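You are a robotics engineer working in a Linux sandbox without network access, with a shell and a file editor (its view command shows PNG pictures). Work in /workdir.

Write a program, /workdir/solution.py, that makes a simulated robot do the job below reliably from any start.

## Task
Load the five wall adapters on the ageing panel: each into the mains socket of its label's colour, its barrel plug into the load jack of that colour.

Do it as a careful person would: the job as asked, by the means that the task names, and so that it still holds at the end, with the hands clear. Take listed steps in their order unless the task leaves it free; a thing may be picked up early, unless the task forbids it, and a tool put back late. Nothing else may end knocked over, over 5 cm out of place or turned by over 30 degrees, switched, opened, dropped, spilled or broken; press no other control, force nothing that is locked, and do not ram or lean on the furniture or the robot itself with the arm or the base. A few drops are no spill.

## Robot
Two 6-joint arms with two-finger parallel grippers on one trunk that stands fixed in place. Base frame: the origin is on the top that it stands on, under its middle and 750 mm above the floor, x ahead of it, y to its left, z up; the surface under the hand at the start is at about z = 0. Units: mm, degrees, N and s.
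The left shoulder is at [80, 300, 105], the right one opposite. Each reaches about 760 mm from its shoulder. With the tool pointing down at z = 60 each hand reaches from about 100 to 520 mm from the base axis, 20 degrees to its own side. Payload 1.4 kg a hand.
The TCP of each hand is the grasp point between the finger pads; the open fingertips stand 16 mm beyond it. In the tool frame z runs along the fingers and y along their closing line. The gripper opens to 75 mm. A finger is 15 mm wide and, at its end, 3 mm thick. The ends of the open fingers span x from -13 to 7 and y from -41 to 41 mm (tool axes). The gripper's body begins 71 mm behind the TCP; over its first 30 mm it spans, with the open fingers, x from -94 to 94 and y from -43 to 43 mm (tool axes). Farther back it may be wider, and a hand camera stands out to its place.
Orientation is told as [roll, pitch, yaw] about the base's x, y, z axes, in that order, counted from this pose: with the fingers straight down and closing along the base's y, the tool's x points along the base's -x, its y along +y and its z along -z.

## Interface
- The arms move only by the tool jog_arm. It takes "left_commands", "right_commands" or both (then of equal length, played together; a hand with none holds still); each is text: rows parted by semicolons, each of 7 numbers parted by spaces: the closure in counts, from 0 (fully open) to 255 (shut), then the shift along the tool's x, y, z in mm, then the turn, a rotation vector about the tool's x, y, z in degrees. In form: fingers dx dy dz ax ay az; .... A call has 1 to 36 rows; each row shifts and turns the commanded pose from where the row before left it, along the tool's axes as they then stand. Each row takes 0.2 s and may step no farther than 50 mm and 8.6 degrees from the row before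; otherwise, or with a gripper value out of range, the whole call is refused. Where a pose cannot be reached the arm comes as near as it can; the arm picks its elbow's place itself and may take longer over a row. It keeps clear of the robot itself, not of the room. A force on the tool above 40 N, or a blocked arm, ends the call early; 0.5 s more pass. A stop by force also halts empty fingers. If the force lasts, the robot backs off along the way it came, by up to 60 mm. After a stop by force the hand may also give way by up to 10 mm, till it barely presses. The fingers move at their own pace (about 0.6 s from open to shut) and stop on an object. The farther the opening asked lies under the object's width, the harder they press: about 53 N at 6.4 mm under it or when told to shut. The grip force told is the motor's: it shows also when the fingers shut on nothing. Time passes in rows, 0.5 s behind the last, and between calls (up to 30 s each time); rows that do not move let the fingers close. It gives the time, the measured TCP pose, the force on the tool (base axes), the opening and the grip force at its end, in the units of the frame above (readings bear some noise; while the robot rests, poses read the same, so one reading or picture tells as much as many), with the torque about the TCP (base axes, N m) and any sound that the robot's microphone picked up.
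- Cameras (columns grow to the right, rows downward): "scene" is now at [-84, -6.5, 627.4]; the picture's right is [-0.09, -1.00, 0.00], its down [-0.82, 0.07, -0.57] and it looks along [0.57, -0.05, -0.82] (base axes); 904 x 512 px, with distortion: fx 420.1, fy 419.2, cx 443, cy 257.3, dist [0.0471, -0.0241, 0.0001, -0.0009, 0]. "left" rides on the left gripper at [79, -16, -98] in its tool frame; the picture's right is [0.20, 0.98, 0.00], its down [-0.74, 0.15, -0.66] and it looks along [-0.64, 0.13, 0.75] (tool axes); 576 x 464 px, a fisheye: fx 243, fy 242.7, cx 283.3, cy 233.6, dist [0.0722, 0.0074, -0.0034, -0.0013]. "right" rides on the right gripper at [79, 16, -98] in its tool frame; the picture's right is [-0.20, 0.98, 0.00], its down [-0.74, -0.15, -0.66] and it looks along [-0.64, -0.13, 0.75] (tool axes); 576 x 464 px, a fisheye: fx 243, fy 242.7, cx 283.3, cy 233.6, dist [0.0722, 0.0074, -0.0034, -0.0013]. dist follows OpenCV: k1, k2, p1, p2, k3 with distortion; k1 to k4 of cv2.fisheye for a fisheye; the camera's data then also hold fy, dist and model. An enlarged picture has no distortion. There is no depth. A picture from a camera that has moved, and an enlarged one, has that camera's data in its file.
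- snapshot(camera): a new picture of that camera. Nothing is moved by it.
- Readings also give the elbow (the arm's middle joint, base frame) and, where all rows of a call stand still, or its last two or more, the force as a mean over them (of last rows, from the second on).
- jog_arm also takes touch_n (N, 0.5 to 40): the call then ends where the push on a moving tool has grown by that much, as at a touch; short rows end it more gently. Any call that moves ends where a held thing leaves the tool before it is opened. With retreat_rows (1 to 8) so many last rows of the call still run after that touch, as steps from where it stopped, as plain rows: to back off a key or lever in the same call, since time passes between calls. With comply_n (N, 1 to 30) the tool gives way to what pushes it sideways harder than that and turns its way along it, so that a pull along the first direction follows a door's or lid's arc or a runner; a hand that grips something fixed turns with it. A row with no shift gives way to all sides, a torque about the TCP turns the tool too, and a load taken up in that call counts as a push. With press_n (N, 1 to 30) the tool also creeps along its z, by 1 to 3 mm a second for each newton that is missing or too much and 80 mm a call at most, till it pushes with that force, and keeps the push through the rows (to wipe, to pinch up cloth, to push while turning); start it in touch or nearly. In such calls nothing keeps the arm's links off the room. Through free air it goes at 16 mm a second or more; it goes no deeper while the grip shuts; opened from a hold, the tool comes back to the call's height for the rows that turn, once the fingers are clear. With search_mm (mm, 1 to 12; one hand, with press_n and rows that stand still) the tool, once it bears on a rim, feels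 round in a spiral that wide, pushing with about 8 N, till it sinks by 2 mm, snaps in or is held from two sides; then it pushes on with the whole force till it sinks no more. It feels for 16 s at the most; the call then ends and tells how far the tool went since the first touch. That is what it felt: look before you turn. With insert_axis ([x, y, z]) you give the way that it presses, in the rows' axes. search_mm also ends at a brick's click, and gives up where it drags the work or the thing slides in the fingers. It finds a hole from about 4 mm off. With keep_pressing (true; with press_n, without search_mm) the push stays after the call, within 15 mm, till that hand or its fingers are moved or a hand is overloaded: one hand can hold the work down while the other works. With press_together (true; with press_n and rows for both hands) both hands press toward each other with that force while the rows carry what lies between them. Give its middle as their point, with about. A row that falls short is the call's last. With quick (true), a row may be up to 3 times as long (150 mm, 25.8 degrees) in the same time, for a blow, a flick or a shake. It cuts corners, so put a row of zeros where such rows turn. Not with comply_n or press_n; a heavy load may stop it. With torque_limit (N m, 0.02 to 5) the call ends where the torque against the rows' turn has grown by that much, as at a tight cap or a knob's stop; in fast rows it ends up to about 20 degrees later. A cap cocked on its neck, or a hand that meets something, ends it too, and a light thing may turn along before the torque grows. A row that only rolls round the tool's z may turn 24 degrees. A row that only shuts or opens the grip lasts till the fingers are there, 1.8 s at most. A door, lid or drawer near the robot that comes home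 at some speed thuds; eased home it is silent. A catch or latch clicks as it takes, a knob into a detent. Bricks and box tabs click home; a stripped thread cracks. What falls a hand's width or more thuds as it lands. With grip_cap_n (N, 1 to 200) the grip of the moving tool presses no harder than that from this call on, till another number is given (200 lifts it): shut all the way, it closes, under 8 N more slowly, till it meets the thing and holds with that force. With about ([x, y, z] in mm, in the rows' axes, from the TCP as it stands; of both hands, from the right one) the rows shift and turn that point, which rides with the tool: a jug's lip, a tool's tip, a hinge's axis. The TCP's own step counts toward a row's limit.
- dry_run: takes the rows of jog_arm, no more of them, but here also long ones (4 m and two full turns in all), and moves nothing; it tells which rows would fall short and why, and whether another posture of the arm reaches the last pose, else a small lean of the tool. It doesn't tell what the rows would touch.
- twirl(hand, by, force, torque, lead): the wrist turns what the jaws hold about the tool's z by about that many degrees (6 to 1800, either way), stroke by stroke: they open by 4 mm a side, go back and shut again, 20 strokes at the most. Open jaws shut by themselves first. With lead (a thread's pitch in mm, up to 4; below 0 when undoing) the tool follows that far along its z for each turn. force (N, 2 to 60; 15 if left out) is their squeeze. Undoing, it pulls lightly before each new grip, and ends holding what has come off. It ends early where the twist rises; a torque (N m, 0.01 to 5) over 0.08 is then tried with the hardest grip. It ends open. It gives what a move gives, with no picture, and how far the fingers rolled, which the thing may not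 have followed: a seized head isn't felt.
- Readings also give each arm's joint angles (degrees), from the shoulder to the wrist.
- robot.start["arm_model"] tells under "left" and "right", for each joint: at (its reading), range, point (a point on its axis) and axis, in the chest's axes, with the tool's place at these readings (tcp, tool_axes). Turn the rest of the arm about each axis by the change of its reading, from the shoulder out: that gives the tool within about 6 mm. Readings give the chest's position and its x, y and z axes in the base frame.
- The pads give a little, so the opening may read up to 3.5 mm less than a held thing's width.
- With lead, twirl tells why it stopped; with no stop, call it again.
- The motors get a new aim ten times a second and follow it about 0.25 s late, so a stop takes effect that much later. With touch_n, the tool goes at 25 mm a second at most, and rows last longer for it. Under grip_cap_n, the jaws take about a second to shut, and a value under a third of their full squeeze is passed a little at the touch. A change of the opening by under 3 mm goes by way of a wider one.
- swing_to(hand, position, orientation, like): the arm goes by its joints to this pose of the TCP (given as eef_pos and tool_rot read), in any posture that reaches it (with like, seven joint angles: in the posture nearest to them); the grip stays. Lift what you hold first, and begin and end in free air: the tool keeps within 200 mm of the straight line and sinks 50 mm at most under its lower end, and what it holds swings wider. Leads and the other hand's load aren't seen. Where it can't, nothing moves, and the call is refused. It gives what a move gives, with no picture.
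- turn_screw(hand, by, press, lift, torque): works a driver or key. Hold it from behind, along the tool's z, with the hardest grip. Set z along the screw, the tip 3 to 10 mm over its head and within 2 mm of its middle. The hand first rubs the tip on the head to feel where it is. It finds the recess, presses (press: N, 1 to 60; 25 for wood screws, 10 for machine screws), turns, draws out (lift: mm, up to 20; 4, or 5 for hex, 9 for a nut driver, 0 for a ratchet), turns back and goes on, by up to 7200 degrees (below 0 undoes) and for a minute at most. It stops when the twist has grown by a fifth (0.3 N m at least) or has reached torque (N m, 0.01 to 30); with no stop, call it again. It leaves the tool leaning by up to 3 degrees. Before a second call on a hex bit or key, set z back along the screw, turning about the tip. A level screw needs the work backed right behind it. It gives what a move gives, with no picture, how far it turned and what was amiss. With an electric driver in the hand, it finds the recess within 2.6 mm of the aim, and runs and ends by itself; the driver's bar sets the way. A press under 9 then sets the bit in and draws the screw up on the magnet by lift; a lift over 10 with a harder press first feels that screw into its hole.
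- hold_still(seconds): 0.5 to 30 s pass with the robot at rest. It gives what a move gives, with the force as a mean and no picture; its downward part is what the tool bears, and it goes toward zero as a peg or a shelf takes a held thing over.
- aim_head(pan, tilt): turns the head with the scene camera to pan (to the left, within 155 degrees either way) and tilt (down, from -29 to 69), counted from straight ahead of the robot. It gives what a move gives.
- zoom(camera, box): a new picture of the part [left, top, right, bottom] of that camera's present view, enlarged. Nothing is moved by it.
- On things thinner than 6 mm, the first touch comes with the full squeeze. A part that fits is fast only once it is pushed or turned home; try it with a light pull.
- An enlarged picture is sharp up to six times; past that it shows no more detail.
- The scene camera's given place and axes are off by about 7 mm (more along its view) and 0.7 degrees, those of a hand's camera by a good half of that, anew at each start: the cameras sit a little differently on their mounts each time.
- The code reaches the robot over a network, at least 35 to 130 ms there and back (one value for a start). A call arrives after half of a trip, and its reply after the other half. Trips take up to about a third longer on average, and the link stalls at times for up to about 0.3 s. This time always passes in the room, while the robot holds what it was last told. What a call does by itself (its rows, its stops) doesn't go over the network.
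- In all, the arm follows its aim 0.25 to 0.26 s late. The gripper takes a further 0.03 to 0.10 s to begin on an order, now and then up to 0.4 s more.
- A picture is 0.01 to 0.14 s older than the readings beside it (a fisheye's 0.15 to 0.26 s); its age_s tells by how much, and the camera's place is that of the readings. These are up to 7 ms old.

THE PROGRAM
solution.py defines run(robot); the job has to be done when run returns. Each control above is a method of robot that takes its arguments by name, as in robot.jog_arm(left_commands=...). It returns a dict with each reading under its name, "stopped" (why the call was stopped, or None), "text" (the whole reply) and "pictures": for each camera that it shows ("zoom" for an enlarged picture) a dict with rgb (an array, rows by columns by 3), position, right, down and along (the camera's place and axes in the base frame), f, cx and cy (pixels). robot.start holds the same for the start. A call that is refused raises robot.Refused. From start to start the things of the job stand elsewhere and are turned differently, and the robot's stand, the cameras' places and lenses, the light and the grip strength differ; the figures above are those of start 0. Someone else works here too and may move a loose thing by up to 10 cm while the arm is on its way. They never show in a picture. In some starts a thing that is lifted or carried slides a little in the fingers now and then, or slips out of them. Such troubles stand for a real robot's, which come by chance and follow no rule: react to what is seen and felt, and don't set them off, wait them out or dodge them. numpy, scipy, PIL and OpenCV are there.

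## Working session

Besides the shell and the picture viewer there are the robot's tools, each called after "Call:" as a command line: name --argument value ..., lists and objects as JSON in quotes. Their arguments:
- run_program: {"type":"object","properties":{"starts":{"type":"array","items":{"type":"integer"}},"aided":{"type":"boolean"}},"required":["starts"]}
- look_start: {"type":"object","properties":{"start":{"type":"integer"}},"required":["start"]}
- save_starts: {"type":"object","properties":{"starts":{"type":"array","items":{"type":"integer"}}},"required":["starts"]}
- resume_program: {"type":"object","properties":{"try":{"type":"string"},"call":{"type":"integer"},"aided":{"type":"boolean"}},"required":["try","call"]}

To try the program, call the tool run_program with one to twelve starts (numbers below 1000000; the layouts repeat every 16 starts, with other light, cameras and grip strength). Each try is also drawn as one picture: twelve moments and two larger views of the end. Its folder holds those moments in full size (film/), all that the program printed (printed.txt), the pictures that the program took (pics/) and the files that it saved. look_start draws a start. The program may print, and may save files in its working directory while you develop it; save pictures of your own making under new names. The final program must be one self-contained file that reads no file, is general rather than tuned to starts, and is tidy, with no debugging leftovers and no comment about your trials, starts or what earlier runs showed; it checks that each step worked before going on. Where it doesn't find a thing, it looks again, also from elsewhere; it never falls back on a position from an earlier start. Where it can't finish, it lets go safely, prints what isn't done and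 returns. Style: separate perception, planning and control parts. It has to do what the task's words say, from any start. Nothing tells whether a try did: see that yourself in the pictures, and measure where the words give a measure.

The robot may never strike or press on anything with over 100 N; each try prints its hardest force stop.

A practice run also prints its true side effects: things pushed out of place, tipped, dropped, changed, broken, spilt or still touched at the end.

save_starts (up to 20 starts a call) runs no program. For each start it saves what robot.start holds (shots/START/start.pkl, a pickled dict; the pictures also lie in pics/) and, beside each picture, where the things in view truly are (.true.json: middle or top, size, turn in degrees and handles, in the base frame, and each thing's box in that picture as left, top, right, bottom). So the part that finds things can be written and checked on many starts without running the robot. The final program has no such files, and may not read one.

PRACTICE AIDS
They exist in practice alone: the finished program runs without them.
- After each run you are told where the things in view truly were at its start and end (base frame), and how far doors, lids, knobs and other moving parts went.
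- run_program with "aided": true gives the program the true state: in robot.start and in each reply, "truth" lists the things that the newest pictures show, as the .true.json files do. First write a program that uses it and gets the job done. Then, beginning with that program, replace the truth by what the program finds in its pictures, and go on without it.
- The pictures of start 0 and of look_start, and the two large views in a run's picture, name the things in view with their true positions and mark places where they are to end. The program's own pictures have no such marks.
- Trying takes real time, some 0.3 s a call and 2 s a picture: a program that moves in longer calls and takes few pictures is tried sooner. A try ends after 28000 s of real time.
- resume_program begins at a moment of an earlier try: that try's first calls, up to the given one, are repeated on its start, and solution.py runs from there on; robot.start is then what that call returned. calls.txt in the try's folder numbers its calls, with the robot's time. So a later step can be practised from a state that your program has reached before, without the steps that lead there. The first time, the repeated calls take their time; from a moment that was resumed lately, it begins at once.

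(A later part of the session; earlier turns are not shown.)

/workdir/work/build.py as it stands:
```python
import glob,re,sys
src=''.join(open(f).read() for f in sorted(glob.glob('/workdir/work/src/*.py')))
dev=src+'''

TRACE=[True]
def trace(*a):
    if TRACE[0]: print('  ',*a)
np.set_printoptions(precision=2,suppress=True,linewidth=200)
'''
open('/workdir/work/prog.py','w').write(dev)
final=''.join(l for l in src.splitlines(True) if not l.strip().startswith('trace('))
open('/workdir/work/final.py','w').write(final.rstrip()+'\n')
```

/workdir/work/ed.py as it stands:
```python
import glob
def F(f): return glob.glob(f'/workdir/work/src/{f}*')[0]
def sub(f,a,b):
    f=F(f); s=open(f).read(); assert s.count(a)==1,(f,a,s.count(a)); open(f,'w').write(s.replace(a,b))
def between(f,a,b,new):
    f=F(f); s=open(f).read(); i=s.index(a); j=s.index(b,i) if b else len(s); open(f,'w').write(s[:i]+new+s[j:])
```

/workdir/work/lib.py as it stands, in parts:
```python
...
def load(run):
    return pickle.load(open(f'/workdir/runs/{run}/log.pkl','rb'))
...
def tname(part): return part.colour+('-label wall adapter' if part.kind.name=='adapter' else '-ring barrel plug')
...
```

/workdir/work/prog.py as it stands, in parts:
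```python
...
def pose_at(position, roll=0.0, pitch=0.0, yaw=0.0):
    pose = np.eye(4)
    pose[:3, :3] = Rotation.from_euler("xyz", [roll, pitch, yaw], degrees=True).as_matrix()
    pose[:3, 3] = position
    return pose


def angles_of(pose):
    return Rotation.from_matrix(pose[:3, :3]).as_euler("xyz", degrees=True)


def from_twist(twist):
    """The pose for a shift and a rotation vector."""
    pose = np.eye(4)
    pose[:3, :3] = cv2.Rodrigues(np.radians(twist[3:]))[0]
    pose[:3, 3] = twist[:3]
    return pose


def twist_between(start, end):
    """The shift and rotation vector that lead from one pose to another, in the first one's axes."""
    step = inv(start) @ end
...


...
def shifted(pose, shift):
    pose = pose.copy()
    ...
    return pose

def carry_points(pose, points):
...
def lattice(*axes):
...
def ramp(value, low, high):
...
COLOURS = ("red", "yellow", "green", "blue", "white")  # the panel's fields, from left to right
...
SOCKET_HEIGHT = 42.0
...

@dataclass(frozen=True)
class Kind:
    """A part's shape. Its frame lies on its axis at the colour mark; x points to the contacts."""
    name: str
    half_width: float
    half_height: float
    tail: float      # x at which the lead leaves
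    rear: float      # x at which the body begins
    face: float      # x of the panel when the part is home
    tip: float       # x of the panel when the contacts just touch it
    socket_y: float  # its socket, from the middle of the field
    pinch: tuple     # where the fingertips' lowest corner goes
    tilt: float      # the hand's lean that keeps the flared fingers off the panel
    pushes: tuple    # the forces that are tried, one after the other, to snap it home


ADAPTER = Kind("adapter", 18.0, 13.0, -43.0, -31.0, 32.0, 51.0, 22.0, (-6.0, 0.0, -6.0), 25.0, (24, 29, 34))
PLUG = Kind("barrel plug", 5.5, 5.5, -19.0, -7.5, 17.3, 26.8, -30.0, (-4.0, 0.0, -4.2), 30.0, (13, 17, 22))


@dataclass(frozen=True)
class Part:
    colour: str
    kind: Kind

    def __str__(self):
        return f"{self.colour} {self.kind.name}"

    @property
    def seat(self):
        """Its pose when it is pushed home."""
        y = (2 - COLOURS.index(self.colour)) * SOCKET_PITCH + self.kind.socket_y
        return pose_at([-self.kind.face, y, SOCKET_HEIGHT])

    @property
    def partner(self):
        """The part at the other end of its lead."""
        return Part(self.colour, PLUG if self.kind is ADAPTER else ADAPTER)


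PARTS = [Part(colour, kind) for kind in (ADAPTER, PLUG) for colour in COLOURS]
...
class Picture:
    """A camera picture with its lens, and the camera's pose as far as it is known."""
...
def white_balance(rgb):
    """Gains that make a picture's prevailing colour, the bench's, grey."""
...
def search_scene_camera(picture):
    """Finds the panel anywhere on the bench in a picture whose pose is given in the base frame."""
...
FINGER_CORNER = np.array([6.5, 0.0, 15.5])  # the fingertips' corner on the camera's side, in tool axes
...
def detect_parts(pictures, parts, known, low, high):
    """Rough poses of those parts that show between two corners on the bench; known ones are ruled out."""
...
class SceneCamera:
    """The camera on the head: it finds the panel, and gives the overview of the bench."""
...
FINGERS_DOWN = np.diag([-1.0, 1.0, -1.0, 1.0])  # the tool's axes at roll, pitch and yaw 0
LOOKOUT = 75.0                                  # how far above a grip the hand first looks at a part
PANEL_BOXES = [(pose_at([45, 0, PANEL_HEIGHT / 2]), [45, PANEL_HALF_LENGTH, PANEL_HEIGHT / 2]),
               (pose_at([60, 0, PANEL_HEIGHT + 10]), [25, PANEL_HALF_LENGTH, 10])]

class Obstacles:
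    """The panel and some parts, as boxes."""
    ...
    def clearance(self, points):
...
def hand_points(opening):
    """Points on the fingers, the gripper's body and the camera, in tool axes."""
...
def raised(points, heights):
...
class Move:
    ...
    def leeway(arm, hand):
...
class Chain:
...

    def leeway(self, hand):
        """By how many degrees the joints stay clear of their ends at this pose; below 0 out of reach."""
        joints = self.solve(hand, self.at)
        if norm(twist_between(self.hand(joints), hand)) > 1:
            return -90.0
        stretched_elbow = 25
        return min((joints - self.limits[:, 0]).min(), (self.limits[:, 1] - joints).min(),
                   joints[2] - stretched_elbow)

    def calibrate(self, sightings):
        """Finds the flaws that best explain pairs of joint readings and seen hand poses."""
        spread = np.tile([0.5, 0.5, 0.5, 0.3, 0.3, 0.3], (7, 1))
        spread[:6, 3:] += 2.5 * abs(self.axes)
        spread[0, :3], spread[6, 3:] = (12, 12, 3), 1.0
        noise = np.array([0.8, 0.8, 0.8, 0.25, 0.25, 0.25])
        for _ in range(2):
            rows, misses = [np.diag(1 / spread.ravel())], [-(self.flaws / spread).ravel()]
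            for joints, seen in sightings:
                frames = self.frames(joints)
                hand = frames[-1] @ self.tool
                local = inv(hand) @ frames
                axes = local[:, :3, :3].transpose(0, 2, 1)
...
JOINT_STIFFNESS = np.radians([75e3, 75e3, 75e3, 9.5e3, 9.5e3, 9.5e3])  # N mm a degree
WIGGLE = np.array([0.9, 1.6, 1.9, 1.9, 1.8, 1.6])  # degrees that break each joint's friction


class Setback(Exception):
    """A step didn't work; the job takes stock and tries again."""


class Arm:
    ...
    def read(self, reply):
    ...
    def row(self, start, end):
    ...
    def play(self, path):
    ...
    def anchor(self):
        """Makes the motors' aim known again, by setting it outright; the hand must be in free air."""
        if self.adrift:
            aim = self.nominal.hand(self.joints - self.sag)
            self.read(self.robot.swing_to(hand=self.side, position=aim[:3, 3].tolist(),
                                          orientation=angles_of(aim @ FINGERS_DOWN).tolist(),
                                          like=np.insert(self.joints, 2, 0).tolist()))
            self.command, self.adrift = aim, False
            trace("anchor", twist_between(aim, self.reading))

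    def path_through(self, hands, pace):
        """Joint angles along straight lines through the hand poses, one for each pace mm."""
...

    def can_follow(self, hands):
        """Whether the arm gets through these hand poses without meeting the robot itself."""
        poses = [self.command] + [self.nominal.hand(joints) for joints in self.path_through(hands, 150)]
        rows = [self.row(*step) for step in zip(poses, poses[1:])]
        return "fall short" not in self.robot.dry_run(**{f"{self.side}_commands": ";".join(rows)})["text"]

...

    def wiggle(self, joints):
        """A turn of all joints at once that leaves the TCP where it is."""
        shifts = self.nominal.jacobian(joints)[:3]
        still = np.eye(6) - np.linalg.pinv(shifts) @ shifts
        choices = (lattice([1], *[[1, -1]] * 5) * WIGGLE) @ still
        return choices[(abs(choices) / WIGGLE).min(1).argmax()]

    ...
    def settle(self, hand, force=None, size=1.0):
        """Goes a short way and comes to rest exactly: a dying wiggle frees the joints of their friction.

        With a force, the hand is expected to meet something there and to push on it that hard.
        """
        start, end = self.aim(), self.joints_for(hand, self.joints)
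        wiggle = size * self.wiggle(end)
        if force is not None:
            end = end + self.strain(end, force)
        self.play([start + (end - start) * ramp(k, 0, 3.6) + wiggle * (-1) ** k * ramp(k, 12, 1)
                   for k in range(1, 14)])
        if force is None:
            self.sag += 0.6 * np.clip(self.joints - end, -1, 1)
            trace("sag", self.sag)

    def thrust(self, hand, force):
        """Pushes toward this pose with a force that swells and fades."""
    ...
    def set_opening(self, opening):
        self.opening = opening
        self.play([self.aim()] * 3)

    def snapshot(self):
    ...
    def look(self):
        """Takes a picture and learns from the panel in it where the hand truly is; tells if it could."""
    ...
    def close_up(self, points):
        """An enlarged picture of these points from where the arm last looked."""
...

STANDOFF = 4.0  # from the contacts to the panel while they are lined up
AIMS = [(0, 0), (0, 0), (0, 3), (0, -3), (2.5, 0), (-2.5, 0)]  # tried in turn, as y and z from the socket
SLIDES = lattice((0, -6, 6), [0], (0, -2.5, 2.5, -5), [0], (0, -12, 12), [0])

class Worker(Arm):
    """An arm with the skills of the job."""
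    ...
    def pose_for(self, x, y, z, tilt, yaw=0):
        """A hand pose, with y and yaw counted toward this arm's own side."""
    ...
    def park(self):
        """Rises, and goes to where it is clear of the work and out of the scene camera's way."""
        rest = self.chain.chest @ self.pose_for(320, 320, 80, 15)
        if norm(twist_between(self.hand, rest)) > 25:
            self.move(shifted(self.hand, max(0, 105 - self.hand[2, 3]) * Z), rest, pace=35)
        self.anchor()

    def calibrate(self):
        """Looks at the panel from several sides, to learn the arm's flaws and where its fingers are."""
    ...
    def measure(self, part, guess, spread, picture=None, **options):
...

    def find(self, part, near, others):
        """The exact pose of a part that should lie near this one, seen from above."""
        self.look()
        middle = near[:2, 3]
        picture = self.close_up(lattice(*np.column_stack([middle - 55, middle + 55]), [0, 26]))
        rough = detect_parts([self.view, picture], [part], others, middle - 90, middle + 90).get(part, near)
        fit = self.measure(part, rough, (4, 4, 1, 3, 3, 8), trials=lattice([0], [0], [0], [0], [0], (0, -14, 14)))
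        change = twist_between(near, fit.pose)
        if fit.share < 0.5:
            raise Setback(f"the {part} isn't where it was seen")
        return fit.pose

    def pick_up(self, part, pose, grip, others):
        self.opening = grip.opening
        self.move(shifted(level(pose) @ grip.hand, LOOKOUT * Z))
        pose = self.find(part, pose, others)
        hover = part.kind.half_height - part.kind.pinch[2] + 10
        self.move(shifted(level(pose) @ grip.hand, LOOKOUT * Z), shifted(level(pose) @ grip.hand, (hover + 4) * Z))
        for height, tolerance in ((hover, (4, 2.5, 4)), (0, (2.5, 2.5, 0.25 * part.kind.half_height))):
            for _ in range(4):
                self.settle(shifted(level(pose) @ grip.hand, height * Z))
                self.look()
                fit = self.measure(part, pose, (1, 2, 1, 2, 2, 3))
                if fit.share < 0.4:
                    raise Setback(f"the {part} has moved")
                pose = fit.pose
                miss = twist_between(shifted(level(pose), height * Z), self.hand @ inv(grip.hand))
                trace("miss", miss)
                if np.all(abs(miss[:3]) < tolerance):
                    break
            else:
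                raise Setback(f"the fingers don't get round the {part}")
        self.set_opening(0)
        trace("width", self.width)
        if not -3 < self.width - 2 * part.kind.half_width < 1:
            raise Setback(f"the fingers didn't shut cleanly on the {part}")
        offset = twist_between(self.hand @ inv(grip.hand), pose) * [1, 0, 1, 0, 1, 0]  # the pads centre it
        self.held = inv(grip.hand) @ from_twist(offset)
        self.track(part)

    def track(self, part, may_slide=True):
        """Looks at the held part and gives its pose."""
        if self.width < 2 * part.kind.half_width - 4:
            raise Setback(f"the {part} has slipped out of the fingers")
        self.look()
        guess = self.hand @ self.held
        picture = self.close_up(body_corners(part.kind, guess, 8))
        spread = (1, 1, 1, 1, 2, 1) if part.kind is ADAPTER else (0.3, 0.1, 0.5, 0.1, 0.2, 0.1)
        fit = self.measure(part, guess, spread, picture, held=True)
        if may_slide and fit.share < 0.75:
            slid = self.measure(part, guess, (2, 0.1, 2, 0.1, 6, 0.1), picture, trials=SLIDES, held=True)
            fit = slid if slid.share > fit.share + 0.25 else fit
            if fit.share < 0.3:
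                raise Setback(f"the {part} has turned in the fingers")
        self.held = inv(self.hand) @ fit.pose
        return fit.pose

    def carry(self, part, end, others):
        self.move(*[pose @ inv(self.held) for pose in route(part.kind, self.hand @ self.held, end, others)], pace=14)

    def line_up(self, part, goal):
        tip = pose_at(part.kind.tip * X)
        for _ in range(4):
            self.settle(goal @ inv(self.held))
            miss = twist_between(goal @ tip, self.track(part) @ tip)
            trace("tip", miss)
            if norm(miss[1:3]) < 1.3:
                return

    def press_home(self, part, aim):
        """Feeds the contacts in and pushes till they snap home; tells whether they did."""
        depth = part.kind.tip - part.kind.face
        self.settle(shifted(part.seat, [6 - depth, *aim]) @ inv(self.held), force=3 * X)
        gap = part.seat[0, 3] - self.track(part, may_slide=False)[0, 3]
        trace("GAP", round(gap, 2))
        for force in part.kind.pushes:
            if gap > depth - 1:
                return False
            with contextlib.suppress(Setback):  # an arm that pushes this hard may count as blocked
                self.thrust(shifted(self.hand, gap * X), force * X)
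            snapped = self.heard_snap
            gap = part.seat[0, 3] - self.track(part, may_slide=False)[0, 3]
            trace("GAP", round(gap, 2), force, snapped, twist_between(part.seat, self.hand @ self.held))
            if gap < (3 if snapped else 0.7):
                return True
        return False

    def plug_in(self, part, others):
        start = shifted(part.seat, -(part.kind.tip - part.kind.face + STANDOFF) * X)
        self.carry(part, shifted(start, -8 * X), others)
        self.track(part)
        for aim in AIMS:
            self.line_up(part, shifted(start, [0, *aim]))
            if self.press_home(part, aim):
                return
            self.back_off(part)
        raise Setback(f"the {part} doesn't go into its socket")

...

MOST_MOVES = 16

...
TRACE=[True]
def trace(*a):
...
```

```bash
cd /workdir/work; cp -r src src_v1; cat > /tmp/e1.py <<'E'
from ed import *
between('e_','@dataclass\nclass Grip',None,'''@dataclass(frozen=True)
class Grip:
    kind: Kind
    tilt: float
    slide: float = 0.0  # along the part, from the usual place
    gap: float = 8.0    # from the part to each open finger
    turn: float = 0.0   # 180 takes it from the front

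    @functools.cached_property
    def hand(self):
        """The hand's pose in the part's frame."""
        middle = pose_at((self.kind.pinch[0] + 5 + self.slide) * X, yaw=self.turn)
        corner = middle @ pose_at([-5, 0, self.kind.pinch[2]], pitch=-self.tilt)
        return corner @ FINGERS_DOWN @ pose_at(-FINGER_CORNER)

    @property
    def opening(self):
        return 2 * (self.kind.half_width + self.gap)

    @property
    def oddness(self):
        return abs(self.tilt - self.kind.tilt) / 10 + abs(self.slide) / 10 + (8 - self.gap) / 3 + self.turn / 90

    def likeness(self, other):
        return (self.tilt == other.tilt) / 2 + (self.slide == other.slide) + (self.gap == other.gap)

    def room(self, pose, obstacles):
        """How near the open hand comes to anything while it descends on a part at this pose."""
        points = carry_points(pose @ self.hand, hand_points(self.opening))
        return obstacles.clearance(raised(points, (0, 8, 18, 30, 45)))


@functools.cache
def grips_for(kind):
    tilts = kind.tilt + np.array([5, 0, -5, -10, -20, -30, -40])
    return [Grip(kind, *choice) for choice in lattice(tilts, (0, -12, 10) if kind is ADAPTER else (0, -3), (8, 4), (0, 180))]


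def level(pose):
    return pose_at(pose[:3, 3], yaw=angles_of(pose)[2])


def route(part, start, end, others):
    """The poses through which a part is carried: out from under things, up, across and down."""
    kind, obstacles = part.kind, Obstacles(others)
    top = lattice(np.linspace(kind.tail, kind.tip, 14), np.linspace(-1, 1, 7) * kind.half_width, [kind.half_height])
    column = raised(carry_points(start, top), np.arange(8, 50, 6))
    back = next((b for b in range(0, 100, 10) if obstacles.clearance(column - b * X) > 3), 0)
    ys = [start[1, 3], end[1, 3]]
    if kind is PLUG and part.partner in others and ys[0] > others[part.partner][1, 3] > ys[1]:
        ys.insert(1, ys[1] - LEAD_OVERSHOOT)
    tops = [pose[2, 3] + other.kind.half_height for other, pose in others.items()
            if min(ys) - 40 < pose[1, 3] < max(ys) + 40]
    height = max(max(tops, default=0) + kind.half_height + 12, start[2, 3] + 20, end[2, 3] + 5, 35)
    nearest = -kind.tip - 12
    across = min(start[0, 3] - back, nearest - (60 if max(tops, default=0) > SOCKET_HEIGHT else 0))
    yaws = [angles_of(start)[2]] + 2 * [angles_of(end)[2]]
    return [shifted(start, [-back, 0, 2]), shifted(start, [-back, 0, 20]),
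            *(pose_at([across, y, height], yaw=yaw) for y, yaw in zip(ys, yaws)),
            pose_at([min(end[0, 3], nearest), ys[-1], height], yaw=yaws[-1]), end]


# ==================================================================================================
# Planning: what is moved next, where to, and by which arm
#
# A loaded field's lead hangs out over the bench in a loop. Fingers that work under such a loop
# catch it, so a field is loaded only once the other sets are out of its lane.
# ==================================================================================================

LANE_HALF_WIDTH, LANE_LENGTH = 45.0, 215.0
FINGER_ROOM = 22.0
LEAD_SPAN = 190.0   # how far a lead's two ends can be set apart without pulling at each other
PAIR_SPACING = 56.0  # from an adapter to the plug that is laid beside it
MOST_SHIFTS, MOST_FAILURES = 4, 6  # for one part


@dataclass
class Move:
    part: Part
    arm: "Worker"
    grip: Grip
    goal: np.ndarray
    among_leads: bool
    failed: bool = False

    @property
    def into_socket(self):
        return np.allclose(self.goal, self.part.seat)


def without(poses, *parts):
    return {other: pose for other, pose in poses.items() if other not in parts}


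def lane(colour):
    """The y round which a loaded field's lead hangs."""
    return np.mean([Part(colour, kind).seat[1, 3] for kind in (ADAPTER, PLUG)])


def intrusion(colour, part, pose, margin=0.0):
    """How far a part at this pose, with a margin beside it, lies within that field's lane."""
    aside = LANE_HALF_WIDTH + margin + part.kind.half_width - abs(pose[1, 3] - lane(colour))
    return max(0.0, min(aside, pose[0, 3] + part.kind.tip + LANE_LENGTH))


def room_at(part, place, poses):
    """How near a part that is laid at this place, or the hand that lays it there, comes to anything."""
    kind, obstacles = part.kind, Obstacles(without(poses, part))
    outline = lattice(np.linspace(kind.tail - 20, kind.tip, 16), np.linspace(-1, 1, 5) * kind.half_width, [-2])
    return min(Grip(kind, kind.tilt).room(place, obstacles), obstacles.clearance(carry_points(place, outline)))


class Planner:
    """Chooses the next move from where the parts lie now and from how the earlier moves went."""

    def __init__(self, poses, seated, arms, history):
        self.poses, self.seated, self.arms, self.history = poses, seated, arms, history
        self.loose = without(poses, *seated)
        self.loaded = {part.colour for part in seated}

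    def failures(self, part):
        return [move for move in self.history if move.part == part and move.failed]

    def may_shift(self, part):
        return sum(move.part == part and not move.into_socket for move in self.history) < MOST_SHIFTS

    def next_move(self):
        """The next move, or None if no part can be moved."""
        for part in sorted(self.loading_order(), key=lambda part: len(self.failures(part)) >= MOST_FAILURES / 2):
            move = self.make_way_for(part) or self.workable(part, [part.seat]) or self.shift(part, self.poses)
            if move:
                return move
        return None

    def loading_order(self):
        """The loose parts in the order in which loaded fields are least in the way of the parts to come."""
        def hindrance(first, later):
            covered = sum(ramp(intrusion(first, part, pose, FINGER_ROOM), 0, 2 * FINGER_ROOM)
                          for part, pose in self.loose.items() if part.colour == later)
            room_beyond = first in (COLOURS[0], COLOURS[-1])
            lead_flips = self.loose[Part(first, ADAPTER)][1, 3] > lane(first) + PAIR_SPACING
            neighbours = abs(COLOURS.index(first) - COLOURS.index(later)) == 1
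            return covered * (1 if room_beyond else 5) + 0.3 * (lead_flips and neighbours)

        waiting = [colour for colour in COLOURS if Part(colour, ADAPTER) in self.loose]
        costs = {pair: hindrance(*pair) for pair in itertools.permutations(waiting, 2)}
        order = min(itertools.permutations(waiting),
                    key=lambda colours: sum(costs[pair] for pair in itertools.combinations(colours, 2)))
        begun = [colour for colour in COLOURS if colour not in waiting]
        parts = [Part(colour, kind) for colour in (*begun, *order) for kind in (ADAPTER, PLUG)]
        return [part for part in parts if part in self.loose and (part.kind is ADAPTER or part.partner in self.seated)]

    def make_way_for(self, part):
        """A move that gets something out from under the place where an adapter and its lead will hang."""
        if part.kind is not ADAPTER:
            return None
        for other, pose in without(self.loose, part, part.partner).items():
            if intrusion(part.colour, other, pose) and (move := self.set_aside(other.colour)):
                return move
        afterwards = {**self.poses, part: part.seat}
        if part.partner in self.loose:
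            pose = self.loose[part.partner]
            if Grip(PLUG, PLUG.tilt).room(pose, Obstacles({part: part.seat})) < 3:
                return self.shift(part.partner, afterwards)
        return None

    def set_aside(self, colour):
        """A move toward laying a set side by side at the nearest place that is in no other's lane."""
        offsets = {Part(colour, ADAPTER): 0, Part(colour, PLUG): -PAIR_SPACING}
        parts = [part for part in offsets if part in self.loose]

        def in_the_way(part, pose, margin):
            return any(intrusion(other, part, pose, margin) for other in COLOURS if other != colour)

        def distance(part, place):
            return norm(place[:2, 3] - self.poses[part][:2, 3])

        spots = [{part: pose_at([x, y + offsets[part], part.kind.half_height]) for part in parts}
                 for x, y in lattice((-140, -120, -100), np.arange(-340, 381, 5))]
        spots.sort(key=lambda spot: sum(distance(*pair) + pair[1][0, 3] for pair in spot.items()))
        free = (spot for spot in spots
                if not any(in_the_way(part, place, FINGER_ROOM) for part, place in spot.items())
                and all(room_at(part, place, without(self.poses, *parts)) > 8 for part, place in spot.items())
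                and all(self.can_load_from(part, place) for part, place in spot.items()))
        for spot in itertools.islice(free, 4):
            for part, place in spot.items():
                needed = in_the_way(part, self.poses[part], 0) or (
                    part.partner in spot and room_at(part.partner, spot[part.partner], self.poses) < 5)
                if needed and self.may_shift(part) and distance(part, place) < LEAD_SPAN and room_at(part, place, self.poses) >= 5:
                    if move := self.workable(part, [place]):
                        return move
        return None

    def can_load_from(self, part, place):
        hand = Grip(part.kind, part.kind.tilt - 5).hand
        return any(min(arm.leeway(place @ hand), arm.leeway(part.seat @ hand)) > 8
                   and arm.can_follow([shifted(place @ hand, LOOKOUT * Z), shifted(place @ hand, -15 * X)])
                   for arm in self.arms)

    def resting_places(self, part, poses):
        """Free places on the bench from which the part can well be loaded, the best first."""
        start, partner = poses[part], poses.get(part.partner, poses[part])

        def cost(place):
            covered = sum(ramp(intrusion(colour, part, place, FINGER_ROOM), 0, 30) * (3 if colour in self.loaded else 1)
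                          for colour in COLOURS if colour != part.colour)
            way = norm(place[:2, 3] - start[:2, 3]) / 200 + abs(place[1, 3] - part.seat[1, 3]) / 300
            return covered + way + abs(angles_of(place)[2]) / 60

        places = [pose_at([x, y, part.kind.half_height], yaw=yaw)
                  for x, y, yaw in lattice(np.arange(-100, -221, -30), np.arange(-360, 361, 20), (0, 35, -35, 80, -80))
                  if norm([x, y] - partner[:2, 3]) < LEAD_SPAN]
        free = (place for place in sorted(places, key=cost) if norm(twist_between(start, place)) > 25
                and min(room_at(part, place, poses), room_at(part, place, self.poses)) > 8)
        return itertools.islice(free, 40)

    def shift(self, part, poses):
        return self.workable(part, self.resting_places(part, poses)) if self.may_shift(part) else None

    def workable(self, part, goals):
        """The move to the first of these goals for which there is a grip and an arm, or None."""
        start, others, failures = level(self.poses[part]), without(self.poses, part), self.failures(part)
        if len(failures) >= MOST_FAILURES:
            return None
        obstacles = Obstacles(others)
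        costs = {grip: grip.oddness + 4 * ramp(room, 8, 0) + sum(grip.likeness(old.grip) for old in failures)
                 for grip in grips_for(part.kind) if (room := grip.room(start, obstacles)) > 1.5}
        holds = [(grip, arm, spare) for grip in costs for arm in self.arms if (spare := arm.leeway(start @ grip.hand)) > 5]
        among_leads = any(intrusion(colour, part, start, FINGER_ROOM) for colour in self.loaded)

        @functools.cache
        def can_take(grip, arm):
            hand = start @ grip.hand
            return arm.can_follow([shifted(hand, LOOKOUT * Z), hand, shifted(hand, -8 * X)])

        for goal in goals:
            rated = [(costs[grip] + 3 * ramp(min(spare, at_goal), 40, 0), grip, arm) for grip, arm, spare in holds
                     if grip.room(goal, obstacles) > 2 and (at_goal := arm.leeway(goal @ grip.hand)) > 5]
            for _, grip, arm in sorted(rated, key=lambda entry: entry[0])[:12]:
                if can_take(grip, arm) and arm.can_follow([pose @ grip.hand for pose in route(part, start, goal, others)]):
                    return Move(part, arm, grip, goal, among_leads)
        return None


''')
sub('e_','''LOOKOUT = 75.0                                  # how far above a grip the hand first looks at a part
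''','''LOOKOUT = 75.0                                  # how far above a grip the hand first looks at a part
LEAD_OVERSHOOT = 55.0                           # a plug that passes its adapter goes this much too far, to lay its lead over
''')

sub('f_','''class Setback(Exception):''','''MOST_LAG = 3.5  # degrees by which a joint may trail its aim before the hand counts as caught


class Setback(Exception):''')
sub('f_','''  # degrees that break each joint's friction


MOST_LAG''','''  # degrees that break each joint's friction
MOST_LAG''')
between('f_','    def can_follow','    def wiggle','''    def leeway(self, hand):
        return min(self.chain.leeway(hand), self.chain.leeway(shifted(hand, 50 * Z)))

    def can_follow(self, hands):
        """Whether the arm gets through these hand poses without meeting the robot itself."""
        poses = [self.command] + [self.nominal.hand(joints) for joints in self.path_through(hands, 150)]
        rows = [self.row(*step) for step in zip(poses, poses[1:])]
        with contextlib.suppress(self.robot.Refused):
            return "fall short" not in self.robot.dry_run(**{f"{self.side}_commands": ";".join(rows)})["text"]
        return False

    def check_free(self):
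        if abs(self.joints - self.aim()).max() > MOST_LAG:
            raise Setback(f"the {self.side} hand is caught on something")

    def move(self, *hands, pace=25):
        path = self.path_through(hands, pace)
        self.play(path + path[-1:])
        self.check_free()

''')
sub('f_','''            self.sag += 0.6 * np.clip(self.joints - end, -1, 1)
''','''            self.check_free()
            self.sag = np.clip(self.sag + 0.6 * np.clip(self.joints - end, -1, 1), -2.5, 2.5)
''')
sub('f_','''            self.read(self.robot.swing_to(hand=self.side, position=aim[:3, 3].tolist(),
                                          orientation=angles_of(aim @ FINGERS_DOWN).tolist(),
                                          like=np.insert(self.joints, 2, 0).tolist()))
            self.command, self.adrift = aim, False
            trace("anchor", twist_between(aim, self.reading))
''','''            with contextlib.suppress(self.robot.Refused):
                self.read(self.robot.swing_to(hand=self.side, position=aim[:3, 3].tolist(),
                                              orientation=angles_of(aim @ FINGERS_DOWN).tolist(),
                                              like=np.insert(self.joints, 2, 0).tolist()))
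                self.command, self.adrift = aim, False
                trace("anchor", twist_between(aim, self.reading))
''')

sub('g_','self.pose_for(320, 320, 80, 15)','self.pose_for(320, 375, 110, 15)')
between('g_','    def find(','    def track(','''    def find(self, part, near, others):
        """The exact pose of a part that should lie near this one, seen from above."""
        self.look()
        rough = self.survey([part], others, near[:2, 3], 55).get(part, near)
        fit = self.measure(part, rough, (4, 4, 1, 3, 3, 8), trials=lattice([0], [0], [0], [0], [0], (0, -14, 14)))
        change = twist_between(near, fit.pose)
        if fit.share < 0.5 or norm(change[:2]) > 25 or abs(change[5]) > 40:
            raise Setback(f"the {part} isn't where it was seen")
        return fit.pose

    def survey(self, parts, known, middle, reach):
        """Rough poses of those of the parts that show round a point of the bench."""
        picture = self.close_up(lattice(*np.column_stack([middle - reach, middle + reach]), [0, 26]))
        return detect_parts([self.view, picture], parts, known, middle - reach - 35, middle + reach + 35)

    def pick_up(self, move, pose, others):
        part, grip = move.part, move.grip

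        def above(height):
            return shifted(level(pose) @ grip.hand, height * Z)

        self.opening = grip.opening
        self.move(above(LOOKOUT + 20), above(LOOKOUT))
        pose = self.find(part, pose, others)
        hover = part.kind.half_height - part.kind.pinch[2] + (4 if move.among_leads else 10)
        if move.among_leads:  # fingers that come down shut and open just over the part brush leads aside
            self.set_opening(1)
        self.move(above(LOOKOUT), above(hover + 6))
        for height, tolerance in ((hover, (4, 2.5, 4)), (0, (2.5, 2.5, 0.25 * part.kind.half_height))):
            for _ in range(4):
                self.settle(above(height))
                self.set_opening(grip.opening)
                self.look()
                fit = self.measure(part, pose, (1, 2, 1, 2, 2, 3))
                if fit.share < 0.4:
                    raise Setback(f"the {part} has moved")
                pose = fit.pose
                miss = twist_between(shifted(level(pose), height * Z), self.hand @ inv(grip.hand))
                trace("miss", miss)
                if np.all(abs(miss[:3]) < tolerance):
                    break
            else:
                raise Setback(f"the fingers don't get round the {part}")
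        self.set_opening(0)
        trace("width", self.width)
        if not -3 < self.width - 2 * part.kind.half_width < 1:
            raise Setback(f"the fingers didn't shut cleanly on the {part}")
        offset = twist_between(self.hand @ inv(grip.hand), pose) * [1, 0, 1, 0, 1, 0]  # the pads centre it
        self.held = inv(grip.hand) @ from_twist(offset)
        self.track(part)

    def holds(self, part):
        return self.held is not None and self.width > 2 * part.kind.half_width - 5

''')
sub('g_','''        if self.width < 2 * part.kind.half_width - 4:
''','''        if not self.holds(part):
''')
sub('f_','''        self.opening = opening
        self.play([self.aim()] * 3)
''','''        if opening != self.opening:
            self.opening = opening
            self.play([self.aim()] * 3)
''')
between('g_','    def carry(',None,'''    def carry(self, part, end, others):
        for pose in route(part, self.hand @ self.held, end, others):
            if norm(twist_between(self.hand @ self.held, pose)) > 4:
                self.move(pose @ inv(self.held), pace=14)

    def gap(self, part):
        """How far the held part is from being home."""
        return part.seat[0, 3] - (self.hand @ self.held)[0, 3]

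    def has_entered(self, part):
        return self.gap(part) < part.kind.depth - 1

    def line_up(self, part, goal, others):
        tip, obstacles = pose_at(part.kind.tip * X), Obstacles(others)
        for _ in range(4):
            if obstacles.clearance(carry_points(part.seat @ inv(self.held), hand_points(2 * part.kind.half_width))) < 0.5:
                raise Setback(f"the {part} has slid too far in the fingers to go home")
            self.settle(goal @ inv(self.held))
            miss = twist_between(goal @ tip, self.track(part) @ tip)
            trace("tip", miss)
            if norm(miss[1:3]) < 1.3:
                return

    def press_home(self, part):
        """Pushes ever harder till the contacts snap home; tells whether they did."""
        snapped = False
        for force in part.kind.pushes:
            with contextlib.suppress(Setback):  # an arm that pushes this hard may count as blocked
                self.thrust(shifted(self.hand, self.gap(part) * X), force * X)
            snapped |= self.heard_snap
            self.track(part, may_slide=False)
            trace("GAP", round(self.gap(part), 2), force, snapped, twist_between(part.seat, self.hand @ self.held))
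            if self.gap(part) < (MOST_GAP if snapped else 0.7):
                return True
        return snapped

    def plug_in(self, part, others):
        start = shifted(part.seat, -(part.kind.depth + STANDOFF) * X)
        if not self.has_entered(part):
            self.carry(part, shifted(start, -8 * X), others)
            self.track(part)
        for aim in AIMS:
            if not self.has_entered(part):
                self.line_up(part, shifted(start, [0, *aim]), others)
                self.settle(shifted(start, [STANDOFF + 6, *aim]) @ inv(self.held), force=3 * X)
                self.track(part, may_slide=False)
                trace("GAP", round(self.gap(part), 2))
            if self.has_entered(part) and self.press_home(part):
                return
            self.back_off(part)
        raise Setback(f"the {part} doesn't go into its socket")

    def back_off(self, part):
        """Draws the held part straight back till its contacts are clear of the panel."""
        depth = part.kind.depth - self.gap(part)
        if depth > 3:
            self.thrust(shifted(self.hand, -depth * X), -part.kind.pushes[0] / 4 * X)
        if depth > -STANDOFF:
            self.move(shifted(self.hand, -2 * STANDOFF * X))

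    def put_down(self, part, place, others):
        self.carry(part, shifted(place, 8 * Z), others)
        with contextlib.suppress(Setback):
            self.track(part)
        self.settle(place @ inv(self.held), force=-1.0 * Z)

    def let_go(self, opening):
        """Eases any strain, opens the fingers and lifts them away."""
        self.held = None
        with contextlib.suppress(Setback):
            if abs(self.joints - self.aim()).max() > 1.5:
                self.move(self.hand)
        with contextlib.suppress(Setback):
            self.set_opening(opening)
        self.sag = np.clip(self.sag, -0.3, 0.3)
        with contextlib.suppress(Setback):
            self.move(shifted(self.hand, [-3, 0, 25]), shifted(self.hand, [-10, 0, 50]), pace=12)

    def gap_of(self, part):
        """How far a part that is in view stands out of its socket, or None if it isn't there."""
        trials = np.outer(-np.arange(0, part.kind.depth, 4), np.eye(6)[0])
        fit = self.measure(part, part.seat, (3, 0.5, 0.2, 3, 0.5, 0.5), trials=trials)
        return part.seat[0, 3] - fit.pose[0, 3] if fit.share > 0.45 else None


''')
sub('g_','''STANDOFF = 4.0  # from the contacts to the panel while they are lined up
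''','''STANDOFF = 4.0  # from the contacts to the panel while they are lined up
MOST_GAP = 1.5  # a part that stands out of its socket by no more than this is home
''')
sub('a_','''to snap it home

''','''to snap it home

    @property
    def depth(self):
        """How far its contacts go into the socket."""
        return self.tip - self.face

''')
between('h_','MOST_MOVES',None,'''MOST_MOVES = 30


class Job:
    def __init__(self, robot):
        self.robot = robot
        self.scene = SceneCamera(robot)
        self.arms = []
        self.seated = set()
        self.history = []

    def get_ready(self):
        if not any(self.scene.aim(pan, tilt) for pan, tilt in ((0, 56), (12, 48), (-12, 62))):
            raise Setback("the panel isn't to be seen")
        self.arms = [Worker(self.robot, side, self.scene.bench_from_base) for side in ("left", "right")]
        for arm in self.arms:
            arm.calibrate()
            arm.park()

    def take_stock(self):
        """The poses of all parts that can be found."""
        poses = {part: part.seat for part in self.seated}
        poses.update(self.scene.survey([part for part in PARTS if part not in poses], poses))
        trace("MISSING", [str(part) for part in PARTS if part not in poses])
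        return poses

    def carry_out(self, move, poses):
        part, arm, others = move.part, move.arm, without(poses, move.part)
        trace("MOVE", str(part), arm.side, poses[part][:2, 3].round(), angles_of(poses[part])[2].round(), "->", move.goal[:2, 3].round(), angles_of(move.goal)[2].round(), "grip", move.grip.tilt, move.grip.slide, move.grip.gap, move.grip.turn, move.among_leads)
        try:
            arm.pick_up(move, poses[part], others)
            if move.into_socket:
                arm.plug_in(part, others)
                self.seated.add(part)
            else:
                arm.put_down(part, move.goal, others)
        except Setback as setback:
            print(f"Setback: {setback}")
            move.failed = True
            if arm.holds(part):
                self.lay_by(move, poses)
        self.history.append(move)
        arm.let_go(move.grip.opening)
        if part in self.seated:
            arm.look()
            trace("SEEN GAP", arm.gap_of(part))
        arm.park()

    def lay_by(self, move, poses):
        """Puts a part that is still held after a setback on the bench: below its socket, or where it lay."""
        part, arm = move.part, move.arm
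        now, place = {**poses, part: arm.hand @ arm.held}, poses[part]
        if norm(now[part][:3, 3] - part.seat[:3, 3]) < 45:
            place = next(Planner(now, self.seated, self.arms, self.history).resting_places(part, now), place)
        for _ in range(3):
            with contextlib.suppress(Setback):
                if arm.holds(part):
                    arm.back_off(part)
                    arm.put_down(part, place, without(poses, part))
                return

    def work(self):
        self.get_ready()
        for _ in range(MOST_MOVES):
            poses = self.take_stock()
            move = Planner(poses, self.seated, self.arms, self.history).next_move()
            if move is None:
                return
            self.carry_out(move, poses)


def run(robot):
    job = Job(robot)
    job.work()
    print("Not done:", [str(part) for part in PARTS if part not in job.seated])
''')
E
PYTHONPATH=. python3 /tmp/e1.py && python3 build.py
cat > t_plan.py <<'E'
from prog import *; from lib import *; import time,prog,sys
TRACE[0]=False
for s in map(int,sys.argv[1:]):
    st=pickle.load(open(f'../shots/{s}/start.pkl','rb')); d=st['pictures']['scene']
    tr={x['name']:x for x in json.load(open(f'../shots/{s}/pics/000_scene.true.json'))['things']}
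    p=Picture(d,white_balance(d['rgb'])); cam=search_scene_camera(p); B=p.pose@inv(cam); B=pose_at([427,B[1,3],0])
    class R:
        start=st; Refused=KeyError
        def dry_run(**k): return {'text':''}
    arms=[Worker(R,side,inv(B)) for side in('left','right')]
    poses={q:inv(B)@pose_at(tr[tname(q)]['centre'],yaw=tr[tname(q)]['yaw']+90)@pose_at(-3.5*X) for q in PARTS}
    seated=set(); out=[]; t=time.time(); hist=[]
    while (m:=Planner(poses,seated,arms,hist).next_move()) and len(out)<22:
        g=m.grip; hist.append(m)
        out.append(f"{m.part.colour[0].upper() if m.part.kind is ADAPTER else m.part.colour[0]}{m.arm.side[0]}"+('' if m.into_socket else f'>{m.goal[0,3]:.0f},{m.goal[1,3]:.0f}')+(f'({g.tilt:.0f},{g.slide:.0f},{g.gap:.0f})' if g.oddness else '')+'*'*m.among_leads)
        poses[m.part]=m.goal
        if m.into_socket:
            seated.add(m.part)
            if m.part.kind is ADAPTER:
                q=poses[m.part.partner]; dy=q[1,3]-m.goal[1,3]
                poses[m.part.partner]=pose_at([min(q[0,3]+12,-55),m.goal[1,3]+np.clip(dy*.92,-200,200),5.5],yaw=np.clip(dy*.3,-65,65))
    print(s,round(B[1,3]),len(seated),*out,f'{time.time()-t:.0f}s',flush=True)
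E
export OMP_NUM_THREADS=1 OPENBLAS_NUM_THREADS=1; (timeout 550 python3 t_plan.py 0 2 4 6 8 10 12 14 > /tmp/p0.txt 2>&1 & timeout 550 python3 t_plan.py 1 3 5 7 9 11 13 15 > /tmp/p1.txt 2>&1; wait); cat /tmp/p0.txt /tmp/p1.txt
```

```text
0 -42 10 Yl>-140,355 yl>-140,299 Rl rl br>-140,-376 Br>-140,-320 Wr wr Gr gr Yl yl* Br br* 50s
2 -3 10 Yl>-140,355 yl>-140,299 Rl rl br>-140,-376 Br>-140,-320 Wr wr Gr gl(35,0,8) Yl yl* Br br* 48s
4 -49 10 Yl>-140,355 yl>-140,299 Rl rl br>-140,-376 Br>-140,-320 Wr wr(25,0,8) Gr gr Yl yl* Br br* 34s
6 -54 9 Rl rl br>-140,-376 Br>-140,-320 Wr wr(25,0,8) Gr gr Yl Br br* 40s
8 -50 9 Rl rl br>-140,-376 Br>-140,-320 Wr wr Gr gr Yl Br br* 37s
10 -52 10 Yl>-140,355 yl>-140,299 Rl rl br>-140,-376 Br>-140,-320 Wr wr Gr gr Yl yl* Br br* 46s
12 -39 10 Yl>-140,355 yl>-140,299 Rl rl br>-140,-376 Br>-140,-320 Wr wr Gr gr* Yl yl* Br br* 47s
14 28 10 Rl rl br>-140,-376 Br>-140,-320 Wr wr Gl gl Yl yl>-100,300(-10,0,8)* yl Br br* 39s
1 -7 10 Yl>-140,355 yl>-140,299 Rl rl br>-140,-376 Br>-140,-320 Wr wr Gr gl(35,0,8) Yl yl* Br br* 49s
3 54 10 Yl>-140,355 yl>-140,299 Rl rl br>-140,-376 Br>-140,-320 Wr wr Gl gl Yl yl* Br br* 46s
5 -43 9 Rl rl br>-140,-376 Br>-140,-320 Wr wr Gr gr Yl Br br* 23s
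7 -56 10 Yl>-140,355 yl>-140,299 Rl rl br>-140,-376 Br>-140,-320 Wr wr(25,0,8) Gr gr Yl yl* Br br* 38s
9 -5 10 Yl>-140,355 yl>-140,299 Rl rl br>-140,-376 Br>-140,-320 Wr wr Gr gl(35,0,8) Yl yl* Br br* 43s
11 42 10 Yl>-140,355 yl>-140,299 Rl rl Br>-140,-320 Wr wr Gr(30,0,8) gl Yl yl* Br br(25,0,8)* 45s
13 42 10 Yl>-140,355 yl>-140,299 Rl rl br>-140,-376 Br>-140,-320 Wr wr(25,0,8) Gl gl Yl yl* Br br* 43s
15 -47 10 Yl>-140,355 yl>-140,299 Rl rl Br>-140,-320 Wr wr Gr gr Yl yl* Br br>-100,-160(10,0,8)* br* 41s
```

```bash
cd /workdir/work; cat > t_lay.py <<'E'
from prog import *; from lib import *
TRACE[0]=False
for s in range(16):
    st=pickle.load(open(f'../shots/{s}/start.pkl','rb')); d=st['pictures']['scene']
    tr={x['name']:x for x in json.load(open(f'../shots/{s}/pics/000_scene.true.json'))['things']}
    p=Picture(d,white_balance(d['rgb'])); cam=search_scene_camera(p); B=p.pose@inv(cam); B=pose_at([427,B[1,3],0])
    poses={q:inv(B)@pose_at(tr[tname(q)]['centre'],yaw=tr[tname(q)]['yaw']+90)@pose_at(-3.5*X) for q in PARTS}
    print(s,round(B[1,3]),' | '.join(f"{c[0]} {a[0,3]:.0f},{a[1,3]:.0f},{angles_of(a)[2]:.0f} {b[0,3]:.0f},{b[1,3]:.0f}" for c in('yellow','red','white','green','blue') for a,b in [(poses[Part(c,ADAPTER)],poses[Part(c,PLUG)])]))
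E
python3 t_lay.py
```

```text
0 -42 y -135,277,11 -114,222 | r -95,122,12 -73,67 | w -80,-9,15 -55,-62 | g -148,-105,-7 -145,-164 | b -127,-256,22 -96,-306
1 -7 y -123,284,-38 -151,232 | r -130,170,12 -109,115 | w -107,42,6 -91,-14 | g -106,-98,-7 -102,-156 | b -101,-255,29 -63,-301
2 -3 y -146,315,-27 -163,259 | r -156,160,37 -113,120 | w -77,51,16 -52,-2 | g -91,-120,15 -66,-173 | b -92,-262,9 -73,-318
3 54 y -80,295,0 -70,237 | r -80,175,12 -57,120 | w -126,18,29 -89,-28 | g -141,-95,3 -128,-153 | b -109,-257,11 -88,-312
4 -49 y -128,253,9 -109,197 | r -136,135,20 -106,84 | w -121,27,-4 -114,-31 | g -154,-96,14 -130,-150 | b -143,-254,-7 -139,-313
5 -43 y -81,330,-36 -106,277 | r -84,157,-5 -78,99 | w -133,29,20 -103,-21 | g -89,-103,14 -65,-157 | b -168,-243,32 -129,-287
6 -54 y -66,349,8 -48,293 | r -94,142,11 -73,87 | w -118,14,-14 -122,-45 | g -124,-105,2 -112,-163 | b -85,-228,-32 -107,-282
7 -56 y -128,318,14 -104,264 | r -91,193,-4 -85,135 | w -72,12,-2 -64,-46 | g -102,-88,-2 -93,-147 | b -78,-252,-9 -77,-311
8 -50 y -90,337,16 -65,284 | r -70,186,-2 -63,128 | w -115,31,31 -77,-13 | g -119,-100,12 -96,-155 | b -90,-266,-5 -85,-324
9 -5 y -113,307,11 -92,252 | r -106,159,0 -96,101 | w -72,41,-3 -65,-17 | g -96,-79,17 -69,-132 | b -158,-254,27 -122,-301
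10 -52 y -117,259,17 -90,207 | r -158,145,-6 -154,87 | w -91,21,4 -77,-36 | g -132,-97,6 -116,-153 | b -133,-248,-13 -136,-306
11 42 y -132,272,31 -94,228 | r -129,155,-16 -135,96 | w -95,37,-6 -90,-22 | g -130,-106,27 -94,-153 | b -84,-227,-17 -91,-286
12 -39 y -78,299,-7 -74,240 | r -149,129,14 -125,75 | w -108,-14,20 -79,-65 | g -128,-131,-4 -122,-189 | b -86,-274,-20 -96,-332
13 42 y -171,297,-6 -167,239 | r -84,148,5 -69,91 | w -75,9,-4 -68,-49 | g -90,-107,-9 -89,-166 | b -73,-243,-15 -78,-302
14 28 y -96,360,19 -68,308 | r -156,158,18 -128,106 | w -132,12,24 -99,-37 | g -100,-108,-4 -94,-167 | b -76,-246,2 -64,-304
15 -47 y -123,273,2 -110,216 | r -119,154,13 -96,100 | w -98,49,-8 -96,-9 | g -144,-87,5 -128,-144 | b -85,-291,19 -56,-342
```

```bash
cd /workdir/work; cat > /tmp/e2.py <<'E'
from ed import *
sub('e_','''def room_at(''','''def crowds(colour, part, pose, spare=0.0):
    """Whether a part lies in another field's lane, or so little beyond it that its lead would tow it in."""
    beyond = (pose[1, 3] - lane(colour)) * (lane(colour) - lane(part.colour)) > 0
    margin = np.interp(pose[0, 3], [-130, -90], [12, 45]) if beyond else 0
    return colour != part.colour and intrusion(colour, part, pose, margin + spare) > 0


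def room_at(''')
sub('e_','''        for other, pose in without(self.loose, part, part.partner).items():
            if intrusion(part.colour, other, pose) and''','''        for other, pose in self.loose.items():
            if crowds(part.colour, other, pose) and''')
sub('e_','''        def in_the_way(part, pose, margin):
            return any(intrusion(other, part, pose, margin) for other in COLOURS if other != colour)
''','''        def in_the_way(part, pose, spare=0):
            return any(crowds(other, part, pose, spare) for other in COLOURS)
''')
sub('e_','in_the_way(part, place, FINGER_ROOM)','in_the_way(part, place, 12)')
sub('e_','in_the_way(part, self.poses[part], 0)','in_the_way(part, self.poses[part])')
E
PYTHONPATH=. python3 /tmp/e2.py && python3 build.py
export OMP_NUM_THREADS=1 OPENBLAS_NUM_THREADS=1; (timeout 550 python3 t_plan.py 6 8 12 > /tmp/p0.txt 2>&1 & timeout 550 python3 t_plan.py 5 14 15 > /tmp/p1.txt 2>&1; wait); cat /tmp/p0.txt /tmp/p1.txt; cat ../solution.py
```

```text
6 -54 10 yl>-140,299 Rl rl br>-140,-376 Br>-140,-320 Wr wr(25,0,8) Gr gr Yl yl* Br br* 32s
8 -50 10 Yl>-140,355 yl>-140,299 Rl rl br>-140,-376 Br>-140,-320 Wr wr Gr gr Yl yl* Br br* 24s
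12 -39 10 Yl>-140,355 yl>-140,299 Rl rl br>-140,-376 Br>-140,-320 Wr wr Gr gr* Yl yl* Br br* 42s
5 -43 10 Yl>-140,355 yl>-140,299 Rl rl br>-140,-376 Br>-140,-320 Wr wr Gr gr Yl yl* Br br* 39s
14 28 10 yl>-140,304 Rl rl br>-140,-376 Br>-140,-320 Wr wr Gl gl Yl yl* Br br* 22s
15 -47 10 Yl>-140,355 yl>-140,299 Rl rl Br>-140,-320 Wr wr Gr gr Yl yl* Br br>-100,-160(10,0,8)* br* 42s
import sys; sys.path.insert(0,'/workdir/work')
import proxy,prog,shutil
def run(robot):
    shutil.copy('/workdir/work/prog.py','prog_used.py')
    proxy.wrap(robot,prog.run)
```

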